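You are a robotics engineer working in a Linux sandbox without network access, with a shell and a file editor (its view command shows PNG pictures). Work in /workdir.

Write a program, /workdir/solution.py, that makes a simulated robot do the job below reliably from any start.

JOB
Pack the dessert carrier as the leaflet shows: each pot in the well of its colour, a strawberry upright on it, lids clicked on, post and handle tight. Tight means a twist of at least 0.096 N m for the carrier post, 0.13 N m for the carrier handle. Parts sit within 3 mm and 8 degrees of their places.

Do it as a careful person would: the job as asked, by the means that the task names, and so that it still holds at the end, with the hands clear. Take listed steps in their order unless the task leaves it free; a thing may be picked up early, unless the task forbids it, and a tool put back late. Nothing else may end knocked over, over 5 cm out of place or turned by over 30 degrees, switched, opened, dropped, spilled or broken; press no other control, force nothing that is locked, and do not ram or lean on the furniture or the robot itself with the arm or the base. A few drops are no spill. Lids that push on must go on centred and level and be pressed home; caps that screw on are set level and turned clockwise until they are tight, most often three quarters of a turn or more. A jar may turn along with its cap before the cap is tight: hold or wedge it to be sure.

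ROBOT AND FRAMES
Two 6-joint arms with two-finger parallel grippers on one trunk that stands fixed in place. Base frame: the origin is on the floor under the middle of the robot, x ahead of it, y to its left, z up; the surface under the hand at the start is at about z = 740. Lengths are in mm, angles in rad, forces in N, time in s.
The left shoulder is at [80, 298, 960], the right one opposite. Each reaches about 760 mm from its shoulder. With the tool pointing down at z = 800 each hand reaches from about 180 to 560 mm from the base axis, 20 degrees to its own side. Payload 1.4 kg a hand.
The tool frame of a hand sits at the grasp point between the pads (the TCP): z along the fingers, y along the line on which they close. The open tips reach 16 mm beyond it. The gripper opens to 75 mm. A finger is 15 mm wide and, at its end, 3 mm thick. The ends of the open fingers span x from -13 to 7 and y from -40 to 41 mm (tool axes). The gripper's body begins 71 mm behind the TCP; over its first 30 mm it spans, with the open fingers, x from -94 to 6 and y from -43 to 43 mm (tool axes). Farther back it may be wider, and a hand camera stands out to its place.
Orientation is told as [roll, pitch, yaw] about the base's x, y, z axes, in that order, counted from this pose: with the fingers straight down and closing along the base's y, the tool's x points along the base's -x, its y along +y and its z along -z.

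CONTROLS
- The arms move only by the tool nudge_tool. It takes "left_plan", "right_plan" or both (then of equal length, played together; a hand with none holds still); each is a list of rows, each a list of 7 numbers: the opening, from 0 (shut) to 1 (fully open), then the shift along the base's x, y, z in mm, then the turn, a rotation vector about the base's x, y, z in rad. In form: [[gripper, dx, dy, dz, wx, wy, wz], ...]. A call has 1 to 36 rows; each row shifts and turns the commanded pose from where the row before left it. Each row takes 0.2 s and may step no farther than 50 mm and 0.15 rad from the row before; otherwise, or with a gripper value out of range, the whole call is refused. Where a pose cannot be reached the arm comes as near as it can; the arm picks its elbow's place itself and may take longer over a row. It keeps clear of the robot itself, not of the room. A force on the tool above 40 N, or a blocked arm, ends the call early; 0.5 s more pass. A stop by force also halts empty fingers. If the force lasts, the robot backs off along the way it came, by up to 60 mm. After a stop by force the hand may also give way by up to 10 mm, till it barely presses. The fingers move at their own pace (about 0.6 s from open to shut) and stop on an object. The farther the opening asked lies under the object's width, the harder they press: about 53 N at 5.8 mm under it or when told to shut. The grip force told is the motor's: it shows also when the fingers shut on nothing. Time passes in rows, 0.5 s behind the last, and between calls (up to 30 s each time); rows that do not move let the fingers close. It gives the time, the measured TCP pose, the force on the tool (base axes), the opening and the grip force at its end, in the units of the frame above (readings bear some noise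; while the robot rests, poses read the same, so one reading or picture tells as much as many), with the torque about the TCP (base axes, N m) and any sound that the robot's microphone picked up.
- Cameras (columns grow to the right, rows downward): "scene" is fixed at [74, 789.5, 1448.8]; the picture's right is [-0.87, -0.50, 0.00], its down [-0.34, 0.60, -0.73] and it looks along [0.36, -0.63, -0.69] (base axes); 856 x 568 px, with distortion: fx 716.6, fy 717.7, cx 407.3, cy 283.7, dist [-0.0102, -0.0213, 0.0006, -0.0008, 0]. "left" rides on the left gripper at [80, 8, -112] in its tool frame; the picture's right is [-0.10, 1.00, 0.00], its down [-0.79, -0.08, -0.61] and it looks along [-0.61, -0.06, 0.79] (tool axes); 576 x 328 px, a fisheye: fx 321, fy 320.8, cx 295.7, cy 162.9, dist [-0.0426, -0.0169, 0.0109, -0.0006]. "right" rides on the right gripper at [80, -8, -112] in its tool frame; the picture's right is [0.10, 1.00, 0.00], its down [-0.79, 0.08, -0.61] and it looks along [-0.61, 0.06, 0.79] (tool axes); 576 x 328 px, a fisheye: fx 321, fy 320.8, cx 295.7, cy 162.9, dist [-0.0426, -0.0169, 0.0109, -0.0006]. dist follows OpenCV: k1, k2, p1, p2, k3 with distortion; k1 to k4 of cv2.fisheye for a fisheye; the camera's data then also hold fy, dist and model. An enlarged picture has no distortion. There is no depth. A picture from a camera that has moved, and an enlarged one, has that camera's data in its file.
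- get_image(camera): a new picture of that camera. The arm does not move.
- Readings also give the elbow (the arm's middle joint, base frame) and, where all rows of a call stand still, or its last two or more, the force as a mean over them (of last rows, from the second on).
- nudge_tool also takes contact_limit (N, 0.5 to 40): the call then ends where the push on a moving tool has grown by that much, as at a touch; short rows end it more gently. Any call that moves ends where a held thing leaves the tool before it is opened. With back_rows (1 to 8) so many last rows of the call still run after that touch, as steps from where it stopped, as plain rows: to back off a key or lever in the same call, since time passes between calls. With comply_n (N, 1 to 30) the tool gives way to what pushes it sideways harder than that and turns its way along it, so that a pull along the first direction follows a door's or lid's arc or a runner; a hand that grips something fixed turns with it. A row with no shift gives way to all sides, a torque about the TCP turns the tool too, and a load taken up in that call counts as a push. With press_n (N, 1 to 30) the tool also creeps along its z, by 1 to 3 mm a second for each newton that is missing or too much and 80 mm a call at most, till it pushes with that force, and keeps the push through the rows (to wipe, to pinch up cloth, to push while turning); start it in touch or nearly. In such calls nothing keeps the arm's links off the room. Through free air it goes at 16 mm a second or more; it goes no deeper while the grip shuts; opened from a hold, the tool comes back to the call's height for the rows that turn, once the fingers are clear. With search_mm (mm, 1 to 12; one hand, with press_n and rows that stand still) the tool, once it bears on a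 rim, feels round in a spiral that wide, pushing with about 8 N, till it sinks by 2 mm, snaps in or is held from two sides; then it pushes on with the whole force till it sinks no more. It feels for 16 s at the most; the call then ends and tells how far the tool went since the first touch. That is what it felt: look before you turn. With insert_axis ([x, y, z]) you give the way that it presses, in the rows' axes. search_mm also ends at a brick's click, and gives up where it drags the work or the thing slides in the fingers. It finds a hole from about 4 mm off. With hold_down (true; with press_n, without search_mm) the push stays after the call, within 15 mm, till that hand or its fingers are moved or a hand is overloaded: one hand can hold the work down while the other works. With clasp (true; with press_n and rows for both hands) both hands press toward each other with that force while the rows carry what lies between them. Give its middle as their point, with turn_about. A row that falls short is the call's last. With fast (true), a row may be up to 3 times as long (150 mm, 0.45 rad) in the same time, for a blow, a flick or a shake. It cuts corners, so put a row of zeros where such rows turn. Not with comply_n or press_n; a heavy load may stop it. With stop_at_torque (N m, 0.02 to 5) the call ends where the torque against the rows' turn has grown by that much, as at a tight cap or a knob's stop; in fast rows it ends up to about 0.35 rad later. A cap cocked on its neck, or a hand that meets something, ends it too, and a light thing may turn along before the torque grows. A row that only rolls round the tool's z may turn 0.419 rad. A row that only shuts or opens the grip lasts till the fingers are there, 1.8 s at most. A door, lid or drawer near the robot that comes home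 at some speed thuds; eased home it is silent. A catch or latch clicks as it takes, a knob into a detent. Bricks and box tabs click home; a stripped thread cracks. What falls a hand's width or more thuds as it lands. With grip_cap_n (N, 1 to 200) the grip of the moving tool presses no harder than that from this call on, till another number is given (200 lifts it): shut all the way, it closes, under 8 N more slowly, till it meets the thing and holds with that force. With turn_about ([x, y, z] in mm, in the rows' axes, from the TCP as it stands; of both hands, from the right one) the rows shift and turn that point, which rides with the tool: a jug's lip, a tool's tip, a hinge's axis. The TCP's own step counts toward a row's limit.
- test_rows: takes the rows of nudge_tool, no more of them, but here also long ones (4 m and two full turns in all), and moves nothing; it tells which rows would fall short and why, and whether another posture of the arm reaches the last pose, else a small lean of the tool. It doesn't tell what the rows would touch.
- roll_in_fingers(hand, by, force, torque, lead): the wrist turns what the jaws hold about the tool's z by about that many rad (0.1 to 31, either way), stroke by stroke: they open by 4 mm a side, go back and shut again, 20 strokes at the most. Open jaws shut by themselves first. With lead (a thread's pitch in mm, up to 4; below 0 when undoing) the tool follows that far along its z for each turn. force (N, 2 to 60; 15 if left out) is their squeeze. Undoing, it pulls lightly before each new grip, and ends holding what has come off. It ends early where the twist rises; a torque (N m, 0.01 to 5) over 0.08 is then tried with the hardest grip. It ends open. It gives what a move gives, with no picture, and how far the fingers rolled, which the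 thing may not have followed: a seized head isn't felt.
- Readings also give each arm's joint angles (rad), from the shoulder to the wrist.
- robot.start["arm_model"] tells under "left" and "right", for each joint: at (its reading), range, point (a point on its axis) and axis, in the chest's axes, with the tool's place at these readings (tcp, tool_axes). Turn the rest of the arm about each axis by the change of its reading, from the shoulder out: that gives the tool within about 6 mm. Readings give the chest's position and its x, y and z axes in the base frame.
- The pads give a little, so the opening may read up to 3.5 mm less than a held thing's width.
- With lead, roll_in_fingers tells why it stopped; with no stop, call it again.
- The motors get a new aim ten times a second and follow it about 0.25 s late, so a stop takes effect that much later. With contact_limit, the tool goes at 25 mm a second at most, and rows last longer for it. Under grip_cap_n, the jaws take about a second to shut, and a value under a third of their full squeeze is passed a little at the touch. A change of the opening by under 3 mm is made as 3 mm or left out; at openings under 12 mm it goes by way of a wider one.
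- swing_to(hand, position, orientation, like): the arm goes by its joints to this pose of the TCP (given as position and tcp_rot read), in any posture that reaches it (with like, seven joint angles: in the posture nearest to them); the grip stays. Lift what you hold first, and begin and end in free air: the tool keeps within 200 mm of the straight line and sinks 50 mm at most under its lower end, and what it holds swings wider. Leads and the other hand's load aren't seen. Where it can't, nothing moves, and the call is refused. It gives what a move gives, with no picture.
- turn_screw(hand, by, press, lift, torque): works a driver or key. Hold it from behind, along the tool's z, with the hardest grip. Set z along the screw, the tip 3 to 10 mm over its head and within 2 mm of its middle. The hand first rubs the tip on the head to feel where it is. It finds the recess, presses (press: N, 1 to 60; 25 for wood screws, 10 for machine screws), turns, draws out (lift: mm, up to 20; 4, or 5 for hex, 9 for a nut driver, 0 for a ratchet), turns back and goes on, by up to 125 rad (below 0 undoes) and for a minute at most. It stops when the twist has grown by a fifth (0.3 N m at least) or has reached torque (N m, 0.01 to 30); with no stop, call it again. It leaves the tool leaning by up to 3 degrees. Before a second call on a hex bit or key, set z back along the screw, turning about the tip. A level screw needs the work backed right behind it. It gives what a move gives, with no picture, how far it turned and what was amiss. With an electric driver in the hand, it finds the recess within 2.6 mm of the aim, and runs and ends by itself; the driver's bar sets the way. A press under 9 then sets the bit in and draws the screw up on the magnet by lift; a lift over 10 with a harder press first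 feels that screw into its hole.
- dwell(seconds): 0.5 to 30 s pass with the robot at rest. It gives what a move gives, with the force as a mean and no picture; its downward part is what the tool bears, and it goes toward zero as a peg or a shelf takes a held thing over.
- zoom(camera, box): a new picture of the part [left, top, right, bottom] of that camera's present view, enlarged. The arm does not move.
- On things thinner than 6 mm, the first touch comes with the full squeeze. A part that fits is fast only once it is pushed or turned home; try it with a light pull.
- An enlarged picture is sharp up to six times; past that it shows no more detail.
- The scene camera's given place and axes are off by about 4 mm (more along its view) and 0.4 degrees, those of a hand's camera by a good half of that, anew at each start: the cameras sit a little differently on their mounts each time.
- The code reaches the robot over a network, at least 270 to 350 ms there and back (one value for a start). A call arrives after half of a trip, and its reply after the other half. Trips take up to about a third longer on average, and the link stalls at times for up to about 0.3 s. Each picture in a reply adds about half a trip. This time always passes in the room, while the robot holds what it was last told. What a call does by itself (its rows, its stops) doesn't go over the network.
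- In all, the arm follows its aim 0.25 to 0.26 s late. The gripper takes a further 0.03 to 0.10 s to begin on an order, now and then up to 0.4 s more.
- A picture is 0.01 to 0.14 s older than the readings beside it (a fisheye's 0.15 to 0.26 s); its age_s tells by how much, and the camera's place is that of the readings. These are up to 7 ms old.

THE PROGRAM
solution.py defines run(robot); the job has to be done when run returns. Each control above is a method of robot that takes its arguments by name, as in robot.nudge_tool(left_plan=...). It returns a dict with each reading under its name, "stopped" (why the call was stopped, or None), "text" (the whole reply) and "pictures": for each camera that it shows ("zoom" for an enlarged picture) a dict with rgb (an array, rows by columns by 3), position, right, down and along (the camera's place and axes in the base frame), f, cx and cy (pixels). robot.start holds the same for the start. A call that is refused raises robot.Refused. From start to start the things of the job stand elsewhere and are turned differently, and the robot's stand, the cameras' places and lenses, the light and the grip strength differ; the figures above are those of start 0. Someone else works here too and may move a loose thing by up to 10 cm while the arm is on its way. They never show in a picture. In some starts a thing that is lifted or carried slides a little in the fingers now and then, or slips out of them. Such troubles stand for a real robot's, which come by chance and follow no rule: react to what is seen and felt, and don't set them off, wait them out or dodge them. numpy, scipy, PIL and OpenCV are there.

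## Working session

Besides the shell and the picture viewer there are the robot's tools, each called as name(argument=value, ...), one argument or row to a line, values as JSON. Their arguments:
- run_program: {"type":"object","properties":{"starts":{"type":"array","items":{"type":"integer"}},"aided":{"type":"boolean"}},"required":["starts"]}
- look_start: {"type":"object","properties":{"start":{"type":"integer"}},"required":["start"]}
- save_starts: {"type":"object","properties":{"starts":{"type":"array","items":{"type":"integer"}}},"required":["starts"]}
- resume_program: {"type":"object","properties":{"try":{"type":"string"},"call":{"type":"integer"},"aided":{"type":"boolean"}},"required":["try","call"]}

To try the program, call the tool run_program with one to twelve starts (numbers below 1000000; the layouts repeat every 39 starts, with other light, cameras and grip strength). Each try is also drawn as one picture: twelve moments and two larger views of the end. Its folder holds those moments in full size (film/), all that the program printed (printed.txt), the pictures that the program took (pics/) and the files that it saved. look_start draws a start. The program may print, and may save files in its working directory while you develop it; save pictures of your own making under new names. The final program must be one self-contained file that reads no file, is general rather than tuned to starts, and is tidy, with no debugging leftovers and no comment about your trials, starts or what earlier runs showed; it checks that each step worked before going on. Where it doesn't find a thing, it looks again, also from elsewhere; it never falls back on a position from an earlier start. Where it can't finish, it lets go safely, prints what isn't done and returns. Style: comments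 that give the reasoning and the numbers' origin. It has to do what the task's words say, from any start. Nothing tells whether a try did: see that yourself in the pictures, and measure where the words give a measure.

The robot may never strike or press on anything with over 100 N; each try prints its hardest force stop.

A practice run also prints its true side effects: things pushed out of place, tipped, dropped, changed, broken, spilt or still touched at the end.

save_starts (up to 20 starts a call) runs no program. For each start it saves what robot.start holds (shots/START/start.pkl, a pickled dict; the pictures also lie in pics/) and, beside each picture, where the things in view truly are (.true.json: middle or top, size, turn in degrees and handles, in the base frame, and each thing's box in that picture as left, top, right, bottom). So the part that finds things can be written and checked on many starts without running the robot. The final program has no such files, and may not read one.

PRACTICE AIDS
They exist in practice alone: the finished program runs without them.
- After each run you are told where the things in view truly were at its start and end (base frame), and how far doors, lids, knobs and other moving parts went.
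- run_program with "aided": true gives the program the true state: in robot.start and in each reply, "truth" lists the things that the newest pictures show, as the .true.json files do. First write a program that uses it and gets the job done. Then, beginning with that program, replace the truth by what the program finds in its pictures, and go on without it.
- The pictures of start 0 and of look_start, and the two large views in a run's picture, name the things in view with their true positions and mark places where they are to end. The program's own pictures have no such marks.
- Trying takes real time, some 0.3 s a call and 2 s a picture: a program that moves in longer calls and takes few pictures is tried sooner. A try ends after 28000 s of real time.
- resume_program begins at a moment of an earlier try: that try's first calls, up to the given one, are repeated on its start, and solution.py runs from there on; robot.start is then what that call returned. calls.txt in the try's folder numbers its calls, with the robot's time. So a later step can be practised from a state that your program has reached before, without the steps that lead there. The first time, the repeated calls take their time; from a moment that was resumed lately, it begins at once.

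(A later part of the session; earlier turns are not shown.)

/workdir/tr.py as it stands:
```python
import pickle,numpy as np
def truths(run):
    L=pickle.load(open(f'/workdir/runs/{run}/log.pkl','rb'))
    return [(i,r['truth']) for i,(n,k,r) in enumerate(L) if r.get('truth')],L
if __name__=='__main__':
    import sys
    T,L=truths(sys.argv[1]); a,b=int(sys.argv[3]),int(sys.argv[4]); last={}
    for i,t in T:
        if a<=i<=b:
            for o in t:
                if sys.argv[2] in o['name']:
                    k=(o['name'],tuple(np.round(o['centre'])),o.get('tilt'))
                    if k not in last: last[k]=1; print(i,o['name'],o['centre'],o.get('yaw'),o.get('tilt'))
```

```bash
cd /workdir && cat src/e_world.py; cat t_g6.py
```

```text
# --------------------------------------------------------------- calibration

def calibrate(arms, base):
    """Fit both arms' error models to all the sightings of the base and of known places; gives the base's pose."""
    size = len(ERROR_SPREAD)
    data = [[np.array(column) for column in zip(*arm.sightings)] for arm in arms]

    def residuals(x):
        out = [x[:-3]]
        for k, arm in enumerate(arms):
            if arm.sightings:
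                q, in_camera, whiten, known = data[k]
                place = np.where(np.isnan(known), upright(*x[-3:-1], yaw=x[-1]), known)
                seen = arm.tool(q, x[k * size:(k + 1) * size] * ERROR_SPREAD) @ arm.mount @ in_camera
                miss = np.c_[(seen - place)[:, :3, 3], rotvec(seen[:, :3, :3] @ place[:, :3, :3].transpose(0, 2, 1))]
                out.append(np.einsum("nij,nj->ni", whiten, miss).ravel())
        return np.concatenate(out)

    first = np.r_[np.ravel([arm.errors / ERROR_SPREAD for arm in arms]), base[:2, 3], yaw_of(base)]
    x = least_squares(residuals, first, loss="soft_l1", f_scale=2.0, x_scale="jac", max_nfev=15).x
    for k, arm in enumerate(arms):
        arm.errors = x[k * size:(k + 1) * size] * ERROR_SPREAD
    return upright(*x[-3:-1], yaw=x[-1])


def note_sighting(view, frame, cover, known=np.full((4, 4), np.nan)):
    """Keep a sighting of the base, or of a known place; joint play adds about 0.8 mm and 3 mrad to the fit's doubt."""
    whiten = np.linalg.inv(np.linalg.cholesky(cover + np.diag([0.8, 0.8, 0.6, 0.003, 0.003, 0.003]) ** 2))
    view.arm.sightings.append((view.q, inv(view.frame) @ frame, whiten, known))


# ----------------------------------------------------------------- obstacles

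# The slab on which the arms stand overhangs the table; its size is measured in pictures.
SLAB_FRONT, SLAB_END = 160.0, 430.0
SLAB = Body(rounded_box((120, SLAB_END, 30), 0.5, (SLAB_FRONT - 120, 0, 830)), GLOOM, ("table", "floor", "brown", "pink"), 400)


def column(body):
    """An upright prism, with a rounded rectangle for its ground plan, that holds the body."""
    flat = body.points[:, :2].astype(np.float32)
    centre, size, degrees = cv2.minAreaRect(flat)
    spare = size[0] * size[1] - cv2.contourArea(cv2.convexHull(flat))
    corner = min(np.sqrt(max(spare, 0) / (4 - np.pi)), min(size) / 2)
    return np.array(centre), rot(np.radians(degrees) * UP)[:2, :2], np.array(size) / 2 - corner, corner, body.points[:, 2].max()


def beside(points, column):
    """How far points (x, y) lie outside a column's ground plan."""
    centre, axes, half, corner, _ = column
    local = abs((points - centre) @ axes) - half
    return norm(np.maximum(local, 0)) + np.minimum(local.max(-1), 0) - corner


def box_points(low, high, step):
    grid = np.stack(np.meshgrid(*(np.linspace(a, b, int((b - a) / step) + 2) for a, b in zip(low, high))), -1).reshape(-1, 3)
    return grid[((grid == low) | (grid == high)).any(1)]


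def hand_points(opening):
    """Points on the fingers, the gripper's body and motor, and the camera with its bracket, as pictures show them."""
    fingers = np.array([a + share * (b - a) for side in (1, -1) for a, b in itertools.pairwise(finger(opening, side))
                        for share in np.linspace(0, 1, int((a[0, 2] - b[0, 2]) / 9) + 1, endpoint=False)])
    root = box_points((-95, opening / 2, -66), (-76, opening / 2 + 26, -50), 30)
    camera = apply(pose((88, 0, -122), rot([0, np.pi / 4, 0])), box_points((-12, -13, -12), (12, 13, 12), 20))
    return np.vstack([fingers.reshape(-1, 3), (fingers[:, :2] + fingers[:, 2:]).reshape(-1, 3) / 2, root, root * [1, -1, 1],
                      box_points((-94, -43, -101), (7, 43, -66), 18), box_points((-74, -30, -200), (-14, 30, -125), 40),
                      box_points((8, -13, -128), (72, 13, -117), 27), camera])


WRIST_MOTOR = box_points((-146, -33, -203), (-84, 33, -133), 34)  # juts out, and does not roll with the tool


# ----------------------------------------------------------------- the world

DEV_FITS = []  # DEV
FARTHEST = 730.0  # from an arm's foot: nothing that lies further off can be a part of the job


class Thing:
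    """A thing on the table, as far as the pictures bear it out, or in a hand, or packed."""

    def __init__(self, kind, frame, doubt):
        self.kind, self.frame, self.doubt, self.trust = kind, frame, doubt, 0.0
        self.view, self.latest = None, frame  # the last view of it, and its pose by that view alone
        self.hold = None  # its pose in the tool's frame, while it is held
        self.seat = None  # its pose in the base's frame, once it is packed
        self.turned = 0.0  # how far it has been screwed on
        self.inspected = False  # whether it has been seen from three sides since it last moved

    def solids(self):
        return placed(self.kind.solids, self.frame)

    def middle(self):
        return apply(self.frame, UP * self.kind.height / 2)


class World:
    """Where everything is."""

    def __init__(self, robot):
        self.robot, self.arms = robot, [Arm(robot, name) for name in ("left", "right")]
        self.arms[0].partner, self.arms[1].partner = self.arms[::-1]
        self.base, self.kinds = None, list(KINDS)
        self.sighted, self.packed = [], []
        self.blanks = []  # (kind, place) of sightings that a closer look did not bear out
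        self.failed = []  # the tool's poses at grasps that came to nothing
        self.bare, self.green = np.zeros((2, *GRID.shape[:2]), np.float32)  # where table and board have been seen
        self.votes = np.zeros((len(WELLS), len(FLAVOURS)))  # for each well's colour
        self.scenery = np.full(GRID.shape[:2], np.inf)  # how far off the leaflet and the like are

    def wanted(self, kind):
        """How many things of a kind should be lying on the table."""
        taken = self.packed + self.fallen() + [arm.held for arm in self.arms if arm.held]
        taken += [thing for thing in self.sighted if thing.kind is HANDLE and kind is LAID_HANDLE]
        return kind.number - sum(thing.kind.name == kind.name for thing in taken)

    def fallen(self):
        return [thing for thing in self.sighted if thing.kind is not thing.kind.upright]

    def loose(self, *kinds):
        """The best attested things on the table."""
        return [thing for kind in kinds or self.kinds for thing in
                sorted((one for one in self.sighted if one.kind is kind), key=lambda one: -one.trust)[:max(self.wanted(kind), 0)]]

    def solids(self, without=()):
        things = self.loose() + self.fallen() + self.packed + ([self.base] if self.base else [])
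        return [body for thing in things if thing not in without for body in thing.solids()]

    def stacked(self, frame):
        """What is packed in the same well as a place: it lies between the fingers, and is no obstacle."""
        return [thing for thing in self.packed if norm(thing.seat[:2, 3]) > 20 > norm((thing.frame - frame)[:2, 3])]

    def columns(self, without=()):
        feet = [Body(lathe([(50, -100), (50, 40)], arm.root)) for arm in self.arms]
        return [column(body) for body in self.solids(without) + self.board() + placed([SLAB], pose((3, 0, 0))) + feet]

    def clearance(self, arm, q, points, columns, enough=30.0):
        """For each posture of an arm: how near its wrist and some points of its tool come to anything."""
        parts = ((arm.tool(q), points), (arm.tool(q * (np.arange(6) != ROLL)), WRIST_MOTOR))
        points = np.concatenate([one @ np.swapaxes(at[..., :3, :3], -1, -2) + at[..., None, :3, 3] for at, one in parts], -2)
        x, y, z = np.moveaxis(points, -1, 0)
        cell = np.moveaxis(((points[..., :2] - GRID[0, 0]) / GRID_STEP).astype(int).clip(0, np.array(GRID.shape[:2]) - 1), -1, 0)
        least = np.minimum(3 * (z - TABLE), enough)  # flat tops are known better than the places of things
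        least = np.minimum(least, np.maximum(self.scenery[tuple(cell)], z - TABLE - 300))
        for one in columns:
            reach = abs(one[1]) @ one[2] + one[3] + enough
            near = (z < one[4] + enough) & (abs(x - one[0][0]) < reach[0]) & (abs(y - one[0][1]) < reach[1])
            if near.any():
                side, over = beside(points[near, :2], one), (z[near] - one[4]) * (3 if one[4] < TABLE + 10 else 1)
                least[near] = np.minimum(least[near], np.where(np.minimum(side, over) > 0, np.hypot(side, over), np.maximum(side, over)))
        return least.min(-1)

    def screens(self, view, point, reach, without=()):
        """The solids that may hide something within reach of a point."""
        eye, found = view.frame[:3, 3], []
        held = view.arm.held
        solids = self.solids(without) + ([] if held in (None, *without) else placed(held.kind.solids, view.arm.tool(view.q) @ held.hold))
        for body in solids:
            middle = body.points.mean(0)
            share = (middle - eye) @ (point - eye) / norm(point - eye) ** 2
            if 0 < share < 1 and norm(eye + share * (point - eye) - middle) < reach + norm(body.points - middle).max():
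                found.append(body)
        return found + [SLAB] * bool(eye[0] < SLAB_FRONT)

    def sight(self, view, thing, spread, screens=(), **options):
        """Fit a thing to a view, from where it is thought to be."""
        screens = [*screens, *self.screens(view, thing.middle(), thing.kind.radius, [thing, self.base])]
        return locate(view, thing.kind, thing.frame, spread, screens=screens, **options)

    def forget(self, thing):
        self.sighted = [one for one in self.sighted if one is not thing]

    def dismiss(self, thing):
        self.forget(thing)
        self.blanks.append((thing.kind.upright, thing.frame[:2, 3]))

    def dismissed(self, kind, places):
        return np.any([norm(places - place) < 25 for one, place in self.blanks if one is kind], 0)

    def move_base(self, frame):
        self.base.frame = frame
        for thing in self.packed:
            thing.frame = frame @ thing.seat

    def note_wells(self, view, base):
        """Count the colours on the wells' rings while they are empty; older views fade, as the base may turn."""
        if not any(thing.kind in POTS.values() for thing in self.packed):
            uv = view.project(apply(base, [lathe([(31.5, 12)], well) for well in WELLS]))
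            self.votes = 0.7 * self.votes + np.transpose([(view.share((name,), uv) * view.visible(uv)).sum(1) for name in FLAVOURS])

    def well(self, colour):
        """The well of a colour, by the order of the four that the pictures bear out best."""
        order = max(itertools.permutations(range(len(WELLS))), key=lambda order: self.votes[order, range(len(WELLS))].sum())
        return WELLS[order[FLAVOURS.index(colour)]]

    def note_bare(self, view):
        self.bare = np.maximum(self.bare, ground(view, ("table",), 0)[0])
        self.green = np.maximum(self.green, ground(view, ("green",), BOARD_TOP)[0])

    def note_lifted(self, thing):
        """Where a thing stood on the table itself, the table is bare."""
        if thing.frame[2, 3] < TABLE + 3:
            self.bare[beside(GRID, column(thing.solids()[0])) < 9] = 1

    def board(self):
        """The green board that the post comes on, and its two pegs; nothing if it has not been seen."""
        cells = GRID[largest_patch(cv2.erode(self.green, np.ones((3, 3))) > 0.5)]
        if len(cells) < 250:
            return []
        centre, axes, half = column(Body(np.c_[cells, cells[:, 0]]))[:3]
        along = axes[:, half.argmax()]
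        frame = upright(*centre, yaw=np.arctan2(along[1], along[0]))
        return placed([Body(rounded_box((100, 35, 4), 1, (0, 0, 4)))]
                      + [Body(lathe([(5, 8), (5, 22)], (x, 0, 0))) for x in (-PEG_OFFSET, PEG_OFFSET)], frame)

    def table_top(self):
        """The bare table on the grid, without stray patches of its colour."""
        _, labels, stats, _ = cv2.connectedComponentsWithStats((self.bare > 0.5).astype(np.uint8))
        return (labels > 0) & (stats[labels, cv2.CC_STAT_AREA] > 0.1 * (labels > 0).sum())

    def workspace(self, margin):
        """The part of the grid where the things of the job can be: within the table's outline, and not too far off."""
        on_table = within(GRID[self.table_top()].astype(np.float32), GRID.reshape(-1, 2), margin).reshape(GRID.shape[:2])
        return on_table & (np.min([norm(GRID - arm.root[:2]) for arm in self.arms], 0) < FARTHEST)

    def map_scenery(self):
        """Great patches at the back where no table shows are the leaflet and the like: note how far away they are."""
        top = self.table_top()
        unknown = ~top & np.maximum.accumulate(top)
        for one in self.columns():
            unknown &= beside(GRID, one) > 25
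        great = cv2.morphologyEx(unknown.astype(np.uint8), cv2.MORPH_OPEN, ring(0, 60)(around(60)).astype(np.uint8))
        outside, inside = (cv2.distanceTransform(mask, cv2.DIST_L2, 5) * GRID_STEP for mask in (1 - great, great))
        self.scenery = np.maximum(outside, 3.0 * (inside < 14))  # the fringe is mostly shadow: tight, but not barred

    def observe(self, view):
        """Bring the map of loose things up to date with a view."""
        self.note_bare(view)
        eye, plate = view.frame[:3, 3], column(self.base.solids()[0])
        free = self.workspace(0)
        for one in self.fallen():
            free &= norm(GRID - one.frame[:2, 3]) > one.kind.radius + 10
        for kind in filter(self.wanted, self.kinds):
            where = free & ~self.dismissed(kind, GRID) & (beside(GRID, plate) > 10 if kind in POTS.values() else True)
            for score, frame in kind.spot(view, PROOF[kind][0], where):
                known = [one for one in self.sighted if one.kind is kind and norm(one.frame[:2, 3] - frame[:2, 3]) < 26 + 0.3 * kind.radius]
                frame = self.supported(view, kind, frame)
                screens = self.screens(view, apply(frame, UP * kind.height / 2), kind.radius, known)
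                fit = locate(view, kind, frame, (6, 1.5, 0.005, 0.1), (6, 4, 2.5), screens)
                if kind is POST and not proven(kind, fit):  # on its peg it may lean by 9 degrees; the marks find its tip
                    away, tip = heading(np.arctan2(*(frame[:3, 3] - eye)[1::-1])), pose(UP * kind.height)
                    fit = best_fit(locate(view, kind, nudged(frame @ tip, np.r_[0, 0, 0, lean * away]) @ inv(tip),
                                          (6, 1.5, 0.02, 0), (6, 4, 2.5), screens) for lean in (-0.13, 0.13))
                shaded = frame[0, 3] < SLAB_FRONT + 40  # the slab's shadow blurs outlines
                if proven(kind, fit, 0.8 if shaded else 1) and not self.dismissed(kind, fit.frame[:2, 3]):
                    ray = fit.frame[:3, 3] - eye
                    doubt = 0.01 * norm(ray) ** 2 / abs(ray[2]) * np.sqrt(sum(body.count for body in kind.bodies) / fit.count)
                    self.merge(known[0] if known else None, Thing(kind, fit.frame, doubt), view)
            for thing in [one for one in self.sighted if one.kind is kind and one.view is not view]:
                self.miss(thing, view)

    def miss(self, thing, view):
        """Trust a thing less that should have been spotted in a view; forget it only if its very colour is gone."""
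        eye, middle = view.frame[:3, 3], thing.middle()
        rim = middle + lathe([(thing.kind.radius + 10, 0)])[::9]
        if (norm(middle - eye) < min(480, 2 * (eye - middle)[2]) and view.visible(view.project(rim)).all()
                and not any(body.covers(eye, rim).any() for body in self.screens(view, middle, thing.kind.radius, [thing]))
                and not proven(thing.kind, self.sight(view, thing, (4, 1, 0.005, 0.05)))):
            height, region, names, _ = thing.kind.marks[0]
            area = around(thing.kind.radius + 10).reshape(-1, 2)
            marked = apply(thing.frame @ inv(thing.kind.rests), np.insert(area[region(area)], 2, height, axis=1))
            thing.trust -= 1.5 if view.share(names, view.project(marked)).mean() < 0.35 else 0.4 * thing.trust
            if thing.trust <= 0:
                self.forget(thing)

    def merge(self, known, seen, view):
        if known is None:
            known = seen
            self.sighted.append(seen)
        else:
            seen.frame = aligned(seen.frame, known.frame, seen.kind.period)
            step = gap(seen.frame, known.frame)
            # The nearer picture counts for much more, since its errors are not independent of the others'.
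            share = known.doubt ** 4 / (known.doubt ** 4 + seen.doubt ** 4)
            known.frame, known.doubt = nudged(known.frame, share * step), min(known.doubt, seen.doubt)
        known.trust, known.view, known.latest = min(known.trust + 1, 2.5), view, seen.frame

    def supported(self, view, kind, frame):
        """A spotted thing's pose, drawn up the line of sight if it turns out to rest on the slate or the board."""
        ray = view.frame[:3, 3] - frame[:3, 3]
        if kind is BERRY:
            higher = shifted(frame, ray * MAT_TOP / ray[2])
            uv = view.project(higher[:3, 3] + lathe([(18, 0)]))
            dark, table = (view.share(names, uv).mean() for names in (GLOOM, ("table",)))
            return higher if dark > table else frame
        if kind is LAID_HANDLE:
            higher = shifted(frame, ray * BOARD_TOP / ray[2])
            weight = apply(higher, (0, -7, 0))[:2]
            return higher if any(beside(weight, column(body)) < 3 for body in self.board()) else frame
        return frame

    # -- fallen things

    def strays(self, kind, views, where=True):
        """The points where some views agree on a patch of a kind's colour that nothing on the map accounts for, best first."""
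        fall = FALLS[kind]
        alike = [one for one in self.loose() + self.packed if one.kind in FALLS and FALLS[one.kind].colour == fall.colour]
        for view in views:
            view.classes["stray"] = view.classes[fall.colour].copy()
            for body in (body for one in alike + [self.base] * (fall.colour == "white") for body in one.solids()):
                outline = view.project(body.outline(view.frame[:3, 3])[0])
                if view.visible(outline).any():
                    cv2.fillPoly(view.classes["stray"], [np.rint(outline).astype(np.int32)], 0)
                    cv2.polylines(view.classes["stray"], [np.rint(outline).astype(np.int32)], True, 0, 7)
            patches = cv2.connectedComponents((view.classes["stray"] > 64).astype(np.uint8))[1]
            uv = view.project(np.insert(GRID[self.scenery < GRID_STEP], 2, TABLE, axis=1))
            columns, rows = uv[view.visible(uv)].astype(int).T
            view.classes["stray"][np.isin(patches, patches[rows, columns])] = 0  # these are parts of the scenery
        inner, outer = (ring(*radii)(around(fall.patch + 20)).astype(np.float32)
                        for radii in ((0, fall.patch), (fall.patch + 8, fall.patch + 20)))
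        columns, heights, scores = self.columns(), np.arange(8, 100, 9), []
        support = np.max([(beside(GRID, one) < fall.width / 2) * (one[4] - TABLE) for one in columns if one[4] < 830], 0)
        for height in heights:
            share, seen = np.sum([ground(view, ("stray",), height) for view in views], 0)
            score = average(share / np.maximum(seen, 1.5), inner / inner.sum() - outer / outer.sum())
            scores.append(score * (height < support + fall.width / 2 + 12))
        scores, found = np.array(scores) * (where & self.workspace(10) & (self.scenery > 0) & ~self.dismissed(kind, GRID)), []
        while len(found) < 4 and scores.max() > 0.04:
            level, *cell = np.unravel_index(scores.argmax(), scores.shape)
            found.append(np.r_[GRID[tuple(cell)], TABLE + heights[level]])
            say("stray", kind.name, round(scores.max(), 2), found[-1])  # DEV
            scores[:, norm(GRID - GRID[tuple(cell)]) < fall.patch + 30] = 0
        return found

    def fit_any_way(self, kind, views, point):
        """The kind and frame of a thing that some views show round a point, however it lies; None if they show none."""
        fall, fits = FALLS[kind], []
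        screens = [self.screens(view, point, fall.patch, [self.base, *self.stacked(pose(point))]) for view in views]
        for tilt, turn in np.radians(fall.rests):
            for yaw in RING[::3 if kind is POST else 6 if tilt % np.pi or kind is BERRY else len(RING)]:
                centre = pose(point, rot(yaw * UP) @ rot([0, tilt, 0]) @ rot(turn * UP))

                def own(x, shift=0.0):
                    return shifted(nudged(centre, x[:6]), shift) @ pose(-UP * fall.middle)

                hiding = [placed(bodies, inv(own(np.zeros(6)))) + fall.bodies * (kind is POST) for bodies in screens]
                # Each view may be a millimetre or two adrift of the others.
                fit = Fit(lambda x: [(view, inv(view.frame) @ own(x, x[6 + 3 * k:9 + 3 * k]), fall.bodies, hiding[k])
                                     for k, view in enumerate(views)], [8] * 3 + [0.25] * 3 + [1.2] * 3 * len(views), (16, 8, 4, 2))
                fit.frame = own(fit.x)
                if kind in POTS.values() and self.upside_down(views, fit.frame):
                    fit.frame = fit.frame @ pose(UP * (2 + FLUFF_TOP), DOWN_AXES)
                fit.found = self.resting(kind, fit.frame)
                fits += [fit] * bool(fit.found)
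        fit = max(fits, key=lambda one: one.score, default=None)
        say("anyway", kind.name, point, fit and (round(fit.support, 2), fit.count, fit.frame[:3, 2], fit.found[1][:3, 3], np.round(fit.score), np.round(max([f.score for f in fits if (f.found[0] is kind) != (fit.found[0] is kind)], default=-99))))  # DEV
        DEV_FITS[:] = fits  # DEV
        return fit.found if fit and fit.support > (0.7 if kind is BERRY else 0.45) and fit.count > 30 else None

    @staticmethod
    def upside_down(views, frame):
        """Whether a pot's biscuit base, the end that differs more from its middle, is at the top of a frame."""
        outward, colours = lathe([(1, 0)]) @ frame[:3, :3].T, []
        for view in views:
            eye = view.frame[:3, 3] - frame[:3, 3]
            uv = view.project(apply(frame, lathe([(24.9, z) for z in (6, 27, 47)]))).reshape(3, -1, 2)
            facing = (outward @ eye > 0.35 * norm(eye)) & view.visible(uv).all(0)
            colours.append(log_colour(view.colours(uv[:, facing]), view.table))
        colours = np.concatenate(colours, -1)
        low, middle, high = np.median(colours, -1).T * [1, 1, 0.3] if colours.size else np.zeros((3, 3))
        return norm(high - middle) > norm(low - middle)

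    def resting(self, kind, frame):
        """For a thing whose own frame has any tilt: the fitting kind and its level frame; None if nothing bears it up there."""
        axis, middle = frame[:3, 2] * (np.sign(frame[2, 2]) if kind is PACK else 1), apply(frame, UP * FALLS[kind].middle)
        degrees = round(np.degrees(np.arccos(axis[2].clip(-1, 1))))
        degrees = 0 if degrees < (20 if kind is BERRY else 7) else 180 if degrees > 168 else degrees
        fallen = tilted(kind, degrees)
        height = middle[2] - apply(fallen.lying, UP * FALLS[kind].middle)[2] - TABLE
        tops = [one[4] - TABLE for one in self.columns() if one[4] < 830 and beside(middle[:2], one) < fallen.radius]
        if not -6 < height < max([MAT_TOP] + tops) + 5:
            return None
        level = upright(*middle[:2], TABLE + height * (height > 3.5), np.arctan2(axis[1], axis[0]))
        return fallen if degrees else kind, level
exec(open('dev.py').read())
W=world('048_start319',[int(p.split('_')[-1][:-4]) for p in sorted(glob.glob('runs/048_start319/ck_*'),key=os.path.getmtime)][-1]); W.arms[0].partner,W.arms[1].partner=W.arms[::-1]
show(W)
k=tilted(PACK,90); print(GRIPS[k]); print(np.c_[LEANS,righting_costs(k)].T)
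k2=tilted(POTS['pink'],90); print(righting_costs(k2).T)
W.sighted=[t for t in W.sighted if t.kind.upright is not PACK]
for at,yaw in (((417,301),np.arctan2(.62,.78)),((443,307),0)):
    t=Thing(k,upright(*at,yaw=yaw),3)
    for arm in W.arms: print(at,arm.name,W.rate_pick(arm,t,t.frame@holds(k)[0]).T)
print(len(W.free_places(k.radius)),k.radius)
im=np.zeros(GRID.shape[:2]+(3,),np.uint8); im[W.table_top()]=(120,80,0); im[W.scenery<4]=(0,0,255)
for p in W.free_places(k.radius): i,j=((p-GRID[0,0])/4).astype(int); im[i,j]=(0,255,0)
for c in W.columns(): im[beside(GRID,c)<0]=(200,200,200)
sheet([cv2.resize(im[::-1,::-1],None,fx=2,fy=2,interpolation=0)],1)
```

```bash
cd /workdir && ls runs | awk -F_ '{print $1}' | sort | uniq -c | tr '\n' ' '; cat lg.sh; for k in 'pot' 'cool pack' 'lid' 'strawberry'; do echo "== $k"; cat runs/0{38,39,48}_*/dev.txt | grep -B4 "grip [a-z]* *$k" | grep -E "grip [a-z]* *$k" | sed -E "s/.*$k ([0-9.]+) .*/\1/" | sort -n | awk '{a[NR]=$1} END{print NR, a[1],a[2],a[3],a[int(NR*.1)],a[int(NR/2)],a[int(NR*.9)],a[NR-3],a[NR-2],a[NR-1],a[NR]}'; done; grep -h -A3 unspotted runs/0{38,39,48}_*/dev.txt | grep -E "unspotted|hover|near" | cut -c1-60 | paste - - - | head -40
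```

```text
     10 030      10 031       1 032       1 033       1 034       1 035       1 036       1 037      10 038      10 039       1 040       1 041       1 042       1 043       1 044       1 045       1 046       1 047      10 048 #!/bin/sh
# lg.sh run pattern [width]
grep -E "$2" runs/$1/dev.txt | sed 's/  */ /g; s/\[ /[/g; s/ \]/]/g' | cut -c1-${3:-150}
== pot
126 52.8 52.8 52.8 52.9 53.2 53.5 53.6 53.6 53.6 56.8
== cool pack
56 52.5 52.7 52.7 52.7 52.8 53.4 53.5 53.5 53.6 53.6
== lid
116 48.1 48.2 48.2 48.4 49.2 50.0 50.4 54.4 55.2 57.6
== strawberry
125 23.3 23.4 23.6 24.3 26.3 27.8 28.1 28.5 28.7 29.1
338 unspotted 0.42 25	352 unspotted 0.75 45	352 hover pink pot [ 3.34  2.43  0.33 -0.01  0.01  0.96]
354 near 0.65 39 [-0.54  1.73  0.26 -0.01 -0.   -0.15]	1888 unspotted 0.32 20	2464 unspotted 0.3 19
65 unspotted 0.77 58	65 hover post [-1.69  0.03 -0.51  0.03 -0.    0.  ]	67 near 0.86 75 [-0.51  0.23 -0.53  0.03  0.01 -0.  ]
779 unspotted 0.88 58	779 hover handle [-4.66 -0.7   0.28  0.   -0.02 -0.23]	781 near 0.85 62 [-1.67 -0.91  1.5   0.02 -0.01 -0.14]
409 unspotted 0.7 28	409 hover strawberry [-0.91 -0.62 -0.08  0.   -0.   -0.03]	411 near 0.92 37 [-1.36 -0.69 -0.09 -0.   -0.   -0.04]
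327 unspotted 1.0 40	327 hover strawberry [-0.35 -0.28 -0.18  0.    0.    1.2 ]	329 near 0.98 39 [-0.09  0.56 -0.14  0.    0.   -0.06]
356 unspotted 0.82 33	356 hover strawberry [-2.91 -0.63 -0.03  0.   -0.   -1.62]	358 near 0.8 32 [ 0.48  0.33  0.26 -0.   -0.   -0.07]
643 unspotted 0.9 43	643 hover handle [ 0.47 -0.08 -0.06  0.01 -0.   -0.32]	645 near 0.8 40 [ 0.04  0.92 -0.29 -0.01 -0.   -0.12]
678 unspotted 0.09 6	736 unspotted 0.03 3	885 unspotted 0.12 9
918 unspotted 0.0 0	1067 unspotted 0.09 8	1100 unspotted 0.0 0
1185 unspotted 0.12 7	1335 unspotted 0.16 12	1368 unspotted 0.0 0
1517 unspotted 0.08 6	1550 unspotted 0.0 0	1606 unspotted 0.23 20
487 unspotted 0.92 37	487 hover strawberry [ 3.05 -3.42  0.67  0.    0.   -0.  ]	489 near 0.85 34 [ 2.25  0.67  1.41 -0.01  0.01 -0.  ]
772 unspotted 1.0 45	772 hover handle [-0.37 -2.51  0.04 -0.   -0.02 -0.03]	774 near 1.0 42 [ 0.33  0.39  0.56 -0.01 -0.03 -0.1 ]
211 unspotted 0.0 0	638 unspotted 1.0 46	638 hover handle [ 0.05 -0.3  -0.25  0.01  0.    0.05]
640 near 0.98 43 [ 0.08  0.26  0.1  -0.02  0.    0.11]	244 unspotted 0.0 0	51 unspotted 0.87 73
51 hover post [ 3.02 -1.23  0.26  0.01  0.   -0.  ]	53 near 0.91 77 [-0.57  0.32  1.04 -0.01 -0.1  -0.  ]	283 unspotted 0.78 47
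283 hover brown pot [ 0.79 -1.8   0.25 -0.    0.   -0.  ]	285 near 0.77 46 [-0.6  -0.22  1.12 -0.01 -0.03 -0.  ]	429 unspotted 0.9 54
429 hover brown pot [ 0.68 -2.82  0.46 -0.   -0.01 -0.  ]	431 near 0.63 38 [ 0.78  0.52  1.37 -0.02  0.01 -0.  ]	236 unspotted 1.0 60
236 hover pink pot [ 1.87 -2.15  0.63 -0.   -0.03  0.  ]	238 near 0.77 46 [ 0.67  1.81  1.29 -0.03 -0.04 -0.  ]	279 unspotted 0.87 52
279 hover brown pot [ 0.75 -4.12  0.59  0.    0.   -0.  ]	281 near 0.07 4 [-0.22  0.15 -0.7  -0.01 -0.    0.  ]	427 unspotted 0.0 0
224 unspotted 0.0 0	86 unspotted 0.83 59	86 hover post [ 0.65 -1.26 -0.72 -0.02 -0.04  0.  ]
88 near 0.89 76 [ 0.03  0.04 -1.53 -0.05 -0.06 -0.  ]	198 unspotted 1.0 94	198 hover cool pack [-2.8   0.2  -0.32 -0.   -0.   -0.  ]
200 near 0.67 53 [ 0.66  0.21 -0.95 -0.03  0.   -0.  ]	242 unspotted 0.23 17	250 unspotted 0.9 63
250 hover cool pack [-1.15 -0.    0.66 -0.   -0.02 -0.07]	252 near 0.6 42 [-1.02 -0.38  0.27  0.   -0.01  0.13]	401 unspotted 0.47 28
511 unspotted 0.73 44	511 hover brown pot [ 1.13  1.77 -0.   -0.    0.    0.15]	513 near 0.75 45 [ 1.77  1.66 -2.14  0.   -0.01 -0.  ]
539 unspotted 0.93 56	539 hover brown pot [-3.66  0.64 -0.43 -0.   -0.01 -0.54]	541 near 0.62 37 [ 0.31  0.13  0.16 -0.   -0.   -0.23]
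290 unspotted 1.0 60	290 hover cool pack [ 0.22  0.37  1.23  0.01 -0.01  0.2 ]	292 near 0.92 54 [-0.74 -0.39  0.99  0.01 -0.01 -0.26]
314 unspotted 1.0 70	314 hover cool pack [-0.9  -0.12  1.11 -0.   -0.01  0.08]	316 near 0.83 58 [-0.52  0.14  0.67 -0.   -0.01 -0.02]
338 unspotted 1.0 70	338 hover cool pack [-1.72  0.09  1.07 -0.   -0.01 -0.15]	340 near 0.87 61 [-0.37  0.44  0.48 -0.   -0.01 -0.08]
362 unspotted 0.99 69	362 hover cool pack [-0.71  0.1   1.11 -0.   -0.01 -0.25]	364 near 0.81 57 [-0.55  0.1   0.66 -0.   -0.01 -0.15]
386 unspotted 1.0 70	386 hover cool pack [-1.56 -0.43  1.05 -0.   -0.   -0.21]	388 near 0.81 57 [-0.22  0.52  0.83 -0.   -0.01 -0.06]
412 unspotted 0.99 69	412 hover cool pack [-1.74 -0.19  1.17 -0.   -0.01  0.14]	414 near 0.83 58 [-0.3   0.33  0.41 -0.   -0.01 -0.26]
495 unspotted 1.0 70	495 hover cool pack [-1.19 -0.31  1.29 -0.   -0.01 -0.11]	497 near 0.83 58 [-0.3   0.57  0.42 -0.   -0.01 -0.04]
519 unspotted 1.0 70	519 hover cool pack [-1.58 -0.09  1.54  0.   -0.01  0.2 ]	521 near 0.81 57 [-0.11  0.15  0.68 -0.   -0.01 -0.09]
543 unspotted 0.99 69	543 hover cool pack [-1.79 -0.63  1.03  0.   -0.01 -0.3 ]	545 near 0.81 57 [-0.55  0.75  0.61 -0.   -0.01  0.12]
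568 unspotted 0.97 68	568 hover cool pack [-0.99 -0.2   1.43  0.   -0.01  0.28]	570 near 0.81 57 [-0.65  0.52  0.68 -0.   -0.01 -0.18]
592 unspotted 0.99 69	592 hover cool pack [-1.69 -0.24  1.09 -0.   -0.01  0.  ]	594 near 0.83 58 [-0.44  0.33  0.75 -0.   -0.01 -0.11]
616 unspotted 1.0 70	616 hover cool pack [-1.31 -0.2   1.16 -0.   -0.01 -0.25]	618 near 0.8 56 [-0.43 -0.02  0.39  0.   -0.01  0.14]
700 unspotted 0.97 68	700 hover cool pack [-1.08 -0.36  0.99  0.   -0.01  0.1 ]	702 near 0.86 60 [-0.18  0.59  0.66 -0.   -0.   -0.05]
```

```bash
cd /workdir && for k in 'pot' 'cool pack' 'lid' 'strawberry' 'disc'; do echo "== $k"; for w in CHECK held; do cat runs/0{38,39,48}_*/dev.txt | grep -E "$w [a-z]* *$k" | sed -E "s/.*$k ([0-9.]+) .*/\1/" | sort -n | awk -v w=$w '{a[NR]=$1} END{print w, NR, a[1],a[2],a[3],a[4],a[5],a[6],a[int(NR*.1)],a[int(NR/2)],a[int(NR*.9)],a[NR]}'; done; done; grep -E "(CHECK|held) [a-z]* pot 0\.[0-4]" runs/0{38,39,48}_*/dev.txt | cut -c1-140
```

```text
== pot
CHECK 109 0.38 0.58 0.63 0.68 0.68 0.7 0.73 0.87 0.97 1.0
held 155 0.14 0.15 0.19 0.22 0.23 0.25 0.33 0.83 0.96 1.0
== cool pack
CHECK 28 0.62 0.65 0.65 0.66 0.68 0.68 0.65 0.76 0.91 0.98
held 79 0.65 0.67 0.67 0.67 0.67 0.67 0.68 0.75 1.0 1.0
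== lid
CHECK 99 0.76 0.76 0.79 0.79 0.79 0.82 0.84 0.93 0.97 0.99
held 139 0.4 0.52 0.6 0.6 0.61 0.62 0.66 0.74 0.82 0.89
== strawberry
CHECK 112 0.0 0.68 0.7 0.7 0.72 0.8 0.85 0.92 1.0 1.0
held 127 0.5 0.54 0.57 0.58 0.64 0.64 0.72 0.85 0.96 1.0
== disc
CHECK 24 0.76 0.78 0.8 0.84 0.85 0.86 0.78 0.91 0.96 0.99
held 29 0.6 0.64 0.65 0.66 0.66 0.66 0.64 0.75 0.89 0.93
runs/038_start195/dev.txt:362 held pink pot 0.35 14 [-0.    0.2   0.32  0.03 -0.17  0.03] 0
runs/038_start236/dev.txt:249 held pink pot 0.35 18 [-0.27  0.    0.07  0.02 -0.3  -0.02] 0
runs/038_start236/dev.txt:291 held brown pot 0.33 16 [-0.55  0.09 -0.07 -0.03 -0.58  0.02] 0
runs/039_start294/dev.txt:297 held brown pot 0.4 21 [ 1.33 -0.01 13.71  0.   -0.12 -0.  ] 9
runs/039_start302/dev.txt:245 held pink pot 0.33 18 [ 6.47 -0.   -2.66  0.    7.67 -0.  ] 5
runs/039_start302/dev.txt:251 held pink pot 0.33 18 [ 6.52  0.02 -2.81 -0.01  7.76  0.02] 5
runs/048_start316/dev.txt:549 held brown pot 0.14 6 [-0.    0.02 -0.17 -0.    0.04  0.01] 0
runs/048_start323/dev.txt:325 held purple pot 0.22 11 [-0.56  0.01 -0.54  0.01  0.28 -0.  ] 0
runs/048_start323/dev.txt:334 CHECK purple pot 0.38 23 [ 0.7   2.63  1.07 -0.06  0.02  0.  ]
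runs/048_start329/dev.txt:352 held yellow pot 0.15 8 [ 7.45 -0.   11.79  0.   -8.27 -0.  ] 10
runs/048_start329/dev.txt:424 held purple pot 0.19 10 [ 0.01 -0.   -0.02 -0.    0.03 -0.  ] 0
runs/048_start337/dev.txt:335 held yellow pot 0.41 21 [-0.67  0.   -1.29 -0.01  0.84  0.01] 0
runs/048_start337/dev.txt:340 held yellow pot 0.25 13 [-0.36  0.   -0.75  0.    0.51 -0.  ] 0
runs/048_start337/dev.txt:344 held yellow pot 0.31 16 [10.53 -0.01  2.2   0.    8.46 -0.  ] 8
runs/048_start337/dev.txt:347 held yellow pot 0.27 14 [ 9.82  0.    2.05 -0.    8.09  0.  ] 8
runs/048_start337/dev.txt:351 held yellow pot 0.29 15 [ 9.72  0.01  2.07 -0.    8.07  0.  ] 8
runs/048_start337/dev.txt:355 held yellow pot 0.29 15 [ 9.61  0.    1.98 -0.    7.99  0.  ] 8
runs/048_start337/dev.txt:360 held yellow pot 0.31 16 [ 9.2   0.01 -0.92 -0.01  8.99  0.01] 5
runs/048_start337/dev.txt:365 held yellow pot 0.33 17 [ 9.11 -0.01 -0.79  0.01  8.97 -0.01] 5
runs/048_start337/dev.txt:372 held yellow pot 0.38 20 [ 8.46 -0.03 -0.94  0.02  8.69 -0.01] 5
runs/048_start337/dev.txt:381 held yellow pot 0.35 18 [ 8.44 -0.03 -0.96  0.02  8.69 -0.02] 5
runs/048_start337/dev.txt:388 held yellow pot 0.33 17 [ 8.35 -0.02 -1.02  0.01  8.65 -0.01] 5
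runs/048_start337/dev.txt:396 held yellow pot 0.35 18 [ 8.17  0.03 -1.05 -0.02  8.5   0.02] 5
runs/048_start337/dev.txt:404 held yellow pot 0.37 19 [ 8.07  0.03 -1.13 -0.02  8.46  0.02] 5
runs/048_start337/dev.txt:408 held yellow pot 0.42 22 [ 8.83 -0.02 -3.46  0.01 10.15 -0.01] 2
runs/048_start337/dev.txt:413 held yellow pot 0.42 22 [-1.22 -0.06 -0.65  0.04 -0.29 -0.04] 0
runs/048_start337/dev.txt:418 held yellow pot 0.45 24 [-0.19  0.05 -0.41 -0.03  0.23  0.04] 0
runs/048_start337/dev.txt:423 held yellow pot 0.45 24 [-0.02  0.01 -0.61 -0.01  0.54  0.01] 0
runs/048_start337/dev.txt:428 held yellow pot 0.47 25 [-0.33 -0.01 -0.8   0.01  0.5  -0.01] 0
runs/048_start337/dev.txt:435 held yellow pot 0.37 20 [-1.91 -0.01 -0.34  0.01 -1.15 -0.01] 0
runs/048_start337/dev.txt:444 held yellow pot 0.33 18 [-3.03 -0.05 -0.81  0.04 -1.61 -0.04] 0
runs/048_start337/dev.txt:453 held yellow pot 0.38 20 [-3.25 -0.   -0.71  0.   -1.87 -0.  ] 0
runs/048_start337/dev.txt:462 held yellow pot 0.34 18 [-3.2  -0.03 -0.75  0.02 -1.8  -0.02] 0
runs/048_start337/dev.txt:469 held yellow pot 0.4 21 [-3.33  0.   -0.84 -0.   -1.81  0.  ] 0
runs/048_start337/dev.txt:544 held pink pot 0.23 12 [-1.82  0.02 -0.63 -0.01 -0.77  0.01] 0
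```

```bash
cd /workdir && grep -h -E "anyway [a-z]* (pot|pack)" runs/*/dev.txt | sed 's/  */ /g' | cut -c1-190 | head -30; grep -n "anyway" runs/*/dev.txt | grep -E "pot" | cut -d: -f1 | sort | uniq -c; python3 t_d5.py 048 v 2>&1 | cut -c1-200 | tail -45
```

```text
344 anyway brown pot [396. 324. 775.] (np.float64(0.65), 73, array([ 0.01, -0.01, -1. ]), array([393.64, 319.25, 740. ]), 36, -99)
352 anyway brown pot [404. 320. 775.] (np.float64(0.47), 85, array([-0.01, 0.01, 1. ]), array([394.34, 319.43, 740. ]), 27, -15)
389 anyway pink pot [668. 312. 793.] (np.float64(0.8), 109, array([ 0.07, -0.02, 1. ]), array([665.16, 315.65, 746.86]), np.float64(56.0), np.float64(13.0))
218 anyway yellow pot [348. 200. 838.] (np.float64(0.12), 17, array([ 0.06, 0.11, -0.99]), array([353.36, 207.22, 793.37]), np.float64(-28.0), np.int64(-99))
344 anyway pink pot [720. 364. 775.] (np.float64(0.8), 144, array([ 0.72, 0.69, -0.01]), array([710.08, 355.53, 740. ]), np.float64(78.0), np.int64(-99))
350 anyway pink pot [732. 368. 775.] (np.float64(0.82), 148, array([0.7 , 0.71, 0.01]), array([709.17, 355.18, 743.57]), np.float64(79.0), np.int64(-99))
248 anyway cool pack [672. 212. 775.] (np.float64(0.97), 203, array([-0.99, 0.13, 0. ]), array([658.98, 212.01, 740. ]), np.float64(132.0), np.int64(-99))
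407 anyway brown pot [680. 208. 775.] (np.float64(0.75), 135, array([ 0.73, 0.68, -0.02]), array([680.67, 206.44, 740. ]), np.float64(72.0), np.int64(-99))
413 anyway brown pot [708. 212. 748.] (np.float64(0.43), 78, array([-0.79, -0.6 , 0.12]), array([686.12, 206.85, 740. ]), np.float64(12.0), np.int64(-99))
413 anyway brown pot [656. 184. 775.] (np.float64(0.3), 54, array([ 0.71, 0.46, -0.53]), array([656.44, 188.87, 740. ]), np.float64(-4.0), np.int64(-99))
449 anyway brown pot [708. 208. 748.] (np.float64(0.7), 126, array([ 0.74, 0.68, -0.03]), array([682.47, 206.77, 740. ]), np.float64(60.0), np.int64(-99))
455 anyway brown pot [708. 212. 748.] None
455 anyway brown pot [656. 184. 775.] (np.float64(0.29), 52, array([ 0.69, 0.44, -0.57]), array([652.22, 185.25, 740. ]), np.float64(-6.0), np.int64(-99))
462 anyway brown pot [ 532. -712. 766.] (np.float64(0.11), 17, array([-1. , -0.01, -0.01]), array([ 534.24, -711.09, 740. ]), np.float64(-27.0), np.float64(-35.0))
462 anyway brown pot [ 660. -712. 766.] (np.float64(0.11), 19, array([-0.06, -0.99, 0.08]), array([ 659.65, -720.38, 740. ]), np.float64(-36.0), np.int64(-99))
468 anyway brown pot [ 668. -700. 766.] (np.float64(0.23), 42, array([-1. , 0.04, 0.02]), array([ 672.87, -712.94, 740. ]), np.float64(-12.0), np.float64(-42.0))
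468 anyway brown pot [ 504. -712. 748.] None
474 anyway brown pot [ 408. -708. 757.] (np.float64(0.09), 13, array([0.94, 0.34, 0.08]), array([ 411.08, -712.55, 740. ]), np.float64(-33.0), np.int64(-99))
474 anyway brown pot [ 476. -712. 757.] None
509 anyway brown pot [660. 192. 775.] (np.float64(0.72), 129, array([ 0.75, 0.66, -0.05]), array([679.9 , 205.67, 740. ]), np.float64(63.0), np.int64(-99))
537 anyway brown pot [424. 396. 775.] (np.float64(0.66), 118, array([ 0.78, -0.63, 0. ]), array([425.62, 396.24, 740. ]), np.float64(54.0), np.float64(-11.0))
288 anyway cool pack [416. 300. 775.] (np.float64(0.98), 197, array([0.78, 0.62, 0.01]), array([416.9 , 301.15, 740. ]), np.float64(125.0), np.int64(-99))
312 anyway cool pack [444. 308. 775.] (np.float64(0.97), 204, array([ 1., -0., 0.]), array([441.25, 307.99, 740. ]), np.float64(130.0), np.int64(-99))
336 anyway cool pack [444. 308. 775.] (np.float64(0.99), 208, array([-1. , -0. , -0.01]), array([442.71, 307.52, 740. ]), np.float64(132.0), np.int64(-99))
360 anyway cool pack [444. 308. 775.] (np.float64(0.99), 207, array([1. , 0. , 0.01]), array([443.62, 307.21, 740. ]), np.float64(132.0), np.int64(-99))
384 anyway cool pack [444. 308. 775.] (np.float64(0.97), 203, array([-1. , 0. , -0.01]), array([442.16, 306.94, 740. ]), np.float64(130.0), np.int64(-99))
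410 anyway cool pack [444. 308. 775.] (np.float64(0.98), 205, array([-1., -0., -0.]), array([443.62, 307.6 , 740. ]), np.float64(130.0), np.int64(-99))
493 anyway cool pack [444. 308. 775.] (np.float64(0.96), 201, array([-1., 0., -0.]), array([443.59, 307.28, 740. ]), np.float64(128.0), np.int64(-99))
517 anyway cool pack [448. 308. 775.] (np.float64(0.98), 205, array([-1., -0., -0.]), array([444.35, 307.31, 740. ]), np.float64(129.0), np.int64(-99))
541 anyway cool pack [448. 308. 775.] (np.float64(0.98), 206, array([-1., 0., -0.]), array([444.79, 307.72, 740. ]), np.float64(131.0), np.int64(-99))
      2 runs/030_start11/dev.txt
      1 runs/031_start195/dev.txt
      1 runs/031_start5/dev.txt
      2 runs/038_start195/dev.txt
     14 runs/048_start316/dev.txt
313 362 l n 1 lean -0.01 sq 2.7 cen [-0.0  1.0] z-0.5 true [ 0.4  0.9  0.0  1.0] open [-0.5  1.3] end [-0.5  1.3] chk [-0.1  1.0] 
313 393 l n 2 lean 0.14 sq 3.2 cen [-0.3 -0.6] z-0.1 true [-1.4 -0.2  0.0  1.0] open [-1.4 -0.2] end [-1.4 -0.2] chk [-0.2 -0.2] 
313 423 l n 1 lean 0.02 sq 1.9 cen [-0.3  0.4] z-0.4 true [-1.4  0.3  0.0  0.0] open [-1.4  0.3] end [-1.4  0.3] chk [-0.7  0.6] 
313 454 l n 2 lean -0.22 sq 3.0 cen [-0.9 -0.5] z-0.2 true [ 0.0  0.0  0.0  0.0] open [ 0.0  0.0] end [ 0.0  0.0] chk [-1.3 -0.2] 
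315 365 l n 1 lean 0.14 sq 3.8 cen [ 0.8  0.1] z-1.1 true [-0.0  1.0  0.0  0.0] open [-0.0  1.0] end [-0.0  1.0] chk [ 0.3  0.3] 
315 422 l n 4 lean 0.13 sq 5.3 cen [-0.3  0.2] z-0.2 true [-1.3 -0.4  0.0  0.0] open [-1.3 -0.4] end [-1.3 -0.4] chk [-0.9 -0.1] 
315 451 l n 1 lean -0.00 sq 2.7 cen [ 0.5 -0.5] z-0.8 true [ 0.2 -1.4  0.0  1.0] open [ 0.2 -1.4] end [ 0.2 -1.4] chk [ 0.2 -0.4] 
315 490 l n 1 lean 0.39 sq 3.9 cen [-0.2 -0.9] z-0.7 true [-0.1 -1.0  0.0  0.0] open [-0.1 -1.0] end [-0.1 -1.0] chk [ 0.3 -1.1] 
316 634 r n 2 lean 0.20 sq 4.9 cen [-0.9 -0.2] z-0.2 true [-1.4  0.1  0.0  1.0] open [-2.2 -0.5] end [-2.2 -0.5] chk [-1.9 -0.1] 
316 689 l n 3 lean 0.13 sq 4.7 cen [ 0.6  0.1] z-0.6 true [-0.7 -0.7  0.0  0.0] open [-0.7 -0.7] end [-0.7 -0.7] chk [ 0.1 -0.2] 
316 718 l n 1 lean 0.41 sq 3.9 cen [ 0.9  0.3] z-0.5 true [ 0.7  1.2  0.0  0.0] open [ 0.7  1.2] end [ 1.2 -0.7] chk [ 1.6 -0.5] 
316 773 r n 1 lean 0.10 sq 3.7 cen [ 0.9  0.5] z-0.1 true [-0.5 -0.9  0.0  0.0] open [-0.5 -0.9] end [-0.5 -0.9] chk [ 0.6  1.0] 
323 387 l n 1 lean 0.12 sq 3.1 cen [ 0.6 -0.8] z-1.0 true [-0.4 -0.9  0.0  1.0] open [ 0.6 -1.3] end [ 0.6 -1.3] chk [ 0.8 -0.7] 
323 432 l n 2 lean 0.28 sq 1.1 cen [ 0.0  0.2] z-1.6 true [ 0.0  0.0  0.0  0.0] open [-0.9 -0.5] end [-0.9 -0.5] chk [ 0.1  0.1] 
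323 469 l n 2 lean -0.02 sq 2.0 cen [-0.6  0.1] z0.4 true [ 5.7 -5.9  5.0  4.0] open [-0.8  0.5] end [-0.8  0.5] chk [ 0.0  0.0] 
323 539 l n 1 lean 0.55 sq 2.1 cen [-1.0 -4.1] z4.5 true [ 7.1 -7.0  4.0 16.0] open [  5.7 -11.3] end [  9.9 -11.7] chk [-2.0 -7.2] BAD
323 619 r n 3 lean 0.17 sq 5.1 cen [ 1.1  0.0] z-0.6 true [11.3 -1.5  3.0 15.0] open [11.3 -1.5] end [11.3 -1.5] chk [ 1.6  0.6] BAD
324 403 l n 1 lean 0.08 sq 6.2 cen [ 0.7  0.7] z-1.1 true [-1.3  0.5  0.0  0.0] open [-1.3  0.5] end [-1.3  0.5] chk [ 0.3  0.8] 
324 441 l n 3 lean 0.30 sq 3.2 cen [-0.1 -0.0] z-0.3 true [ 0.0  0.0  1.0  7.0] open [-2.1 -0.7] end [-2.1 -0.7] chk [-1.8 -0.5] 
324 495 l n 2 lean 0.19 sq 3.1 cen [-0.3  0.5] z-0.2 true [-1.0  0.3  0.0  0.0] open [-1.0  0.3] end [-1.0  0.3] chk [ 0.2  0.8] 
324 567 r n 2 lean 0.30 sq 4.0 cen [-0.2  0.5] z-0.2 true [ 0.0  0.0  0.0  0.0] open [ 0.0  0.0] end [ 0.7  2.1] chk [ 0.8  2.6] 
324 627 r n 2 lean 0.18 sq 1.9 cen [ 0.1  0.6] z-0.3 true [ 0.0  0.0  0.0  0.0] open [ 0.0  0.0] end [ 0.0  0.0] chk [ 0.1  0.5] 
326 347 l n 1 lean 0.12 sq 3.3 cen [ 0.8 -0.0] z-1.0 true [-1.2  0.7  0.0  0.0] open [-1.2  0.7] end [-1.2  0.7] chk [ 0.3  0.0] 
326 378 l n 1 lean -0.00 sq 2.3 cen [ 0.7  0.6] z-1.4 true [ 1.3 -0.4  0.0  0.0] open [ 1.3 -0.4] end [ 1.3 -0.4] chk [-0.2  0.8] 
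326 407 l n 1 lean 0.19 sq 4.9 cen [-0.9  0.2] z-0.4 true [-1.2  0.7  0.0  1.0] open [-1.2  0.7] end [-1.2  0.7] chk [-0.9 -0.5] 
326 443 l n 1 lean 0.38 sq 2.8 cen [-0.4  0.8] z-0.5 true [-0.4 -1.4  0.0  0.0] open [-0.4 -1.4] end [-0.4 -1.4] chk [-0.6 -0.1] 
329 523 l n 2 lean 0.10 sq 3.7 cen [-0.4 -0.2] z-0.2 true [-0.8 -0.5  0.0  0.0] open [-0.8 -0.5] end [-1.4  0.3] chk [-0.5 -0.2] 
329 551 r n 1 lean 0.08 sq 5.3 cen [ 0.1 -1.0] z-1.1 true [-1.0 -0.3  0.0  0.0] open [-1.0 -0.3] end [-1.0 -0.3] chk [ 0.5 -0.0] 
329 592 l n 2 lean 0.26 sq 3.3 cen [ 0.1  0.0] z-0.3 true [ 0.0  0.0  0.0  0.0] open [ 0.0  0.0] end [ 0.0  0.0] chk [-0.2  0.4] 
329 621 l n 1 lean 0.50 sq 2.0 cen [-0.4  0.5] z-1.0 true [-0.4  0.9  0.0  0.0] open [-0.4  0.9] end [-0.4  0.9] chk [-0.3  0.1] 
330 347 l n 1 lean 0.09 sq 5.0 cen [-0.5  0.5] z-1.1 true [-2.2  0.2  0.0  1.0] open [-2.5 -2.0] end [-2.5 -2.0] chk [-1.6 -1.6] BAD
330 412 r n 1 lean 0.12 sq 4.5 cen [ 0.1  0.8] z-0.5 true [ 0.0  0.0  0.0  1.0] open [ 0.0  0.0] end [ 0.0  0.0] chk [ 0.2  0.2] 
330 445 l n 1 lean 0.07 sq 4.7 cen [ 1.0 -0.4] z-0.4 true [ 0.0  0.0  0.0  0.0] open [ 0.0  0.0] end [ 0.0  0.0] chk [ 0.9 -0.4] 
330 482 l n 2 lean 0.24 sq 4.0 cen [ 0.1 -0.6] z-0.3 true [-1.0 -0.2  0.0  0.0] open [-1.0 -0.2] end [-0.8 -1.2] chk [ 0.0 -0.9] 
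330 531 l n 3 lean 0.52 sq 4.2 cen [ 0.1  0.5] z-0.5 true [ 2.2 -0.3  0.0  0.0] open [ 2.2 -0.3] end [ 3.2  0.0] chk [ 0.5  1.2] BAD
337 660 l n 2 lean 0.12 sq 5.1 cen [ 0.1  0.1] z-0.2 true [-0.3 -1.4  0.0  0.0] open [-0.3 -1.4] end [-0.3 -1.4] chk [ 0.9 -0.0] 
337 693 l n 2 lean 0.16 sq 4.4 cen [-0.4 -0.3] z-0.2 true [-0.7  0.7  0.0  1.0] open [-0.7  0.7] end [-0.7  0.7] chk [ 0.1 -0.1] 
337 736 l n 2 lean 0.17 sq 2.1 cen [-0.5 -0.0] z-0.3 true [-2.6  1.1  0.0  0.0] open [-2.6  1.1] end [-2.6  1.1] chk [-2.0 -1.2] BAD
337 804 l n 2 lean 0.27 sq 3.7 cen [ 0.3 -0.3] z-0.7 true [-1.0  0.2  0.0  0.0] open [-1.0  0.2] end [-1.0  0.2] chk [ 0.1 -0.0] 
337 835 l n 2 lean 0.43 sq 2.1 cen [ 0.2 -0.2] z-0.3 true [ 0.0  0.0  0.0  0.0] open [ 0.0  0.0] end [ 0.0  0.0] chk [-0.0  0.1] 
40 mean [ 0.2 -0.4  0.3  1.3 -0.1 -0.4  0.1  0.8  0.0 -0.4  0.1  0.7  0.0 -0.0 -0.1 -0.1] 
sd [ 2.5  1.6  1.1  3.5  2.3  1.9  0.7  3.3  2.6  2.0  0.6  3.2  0.6  0.8  0.9  1.3]
cen err [-0.1  0.4] [ 2.5  1.3] chk err [-0.1  0.3] [ 2.6  1.1] move [-0.1 -0.0] [ 1.2  1.4]
```

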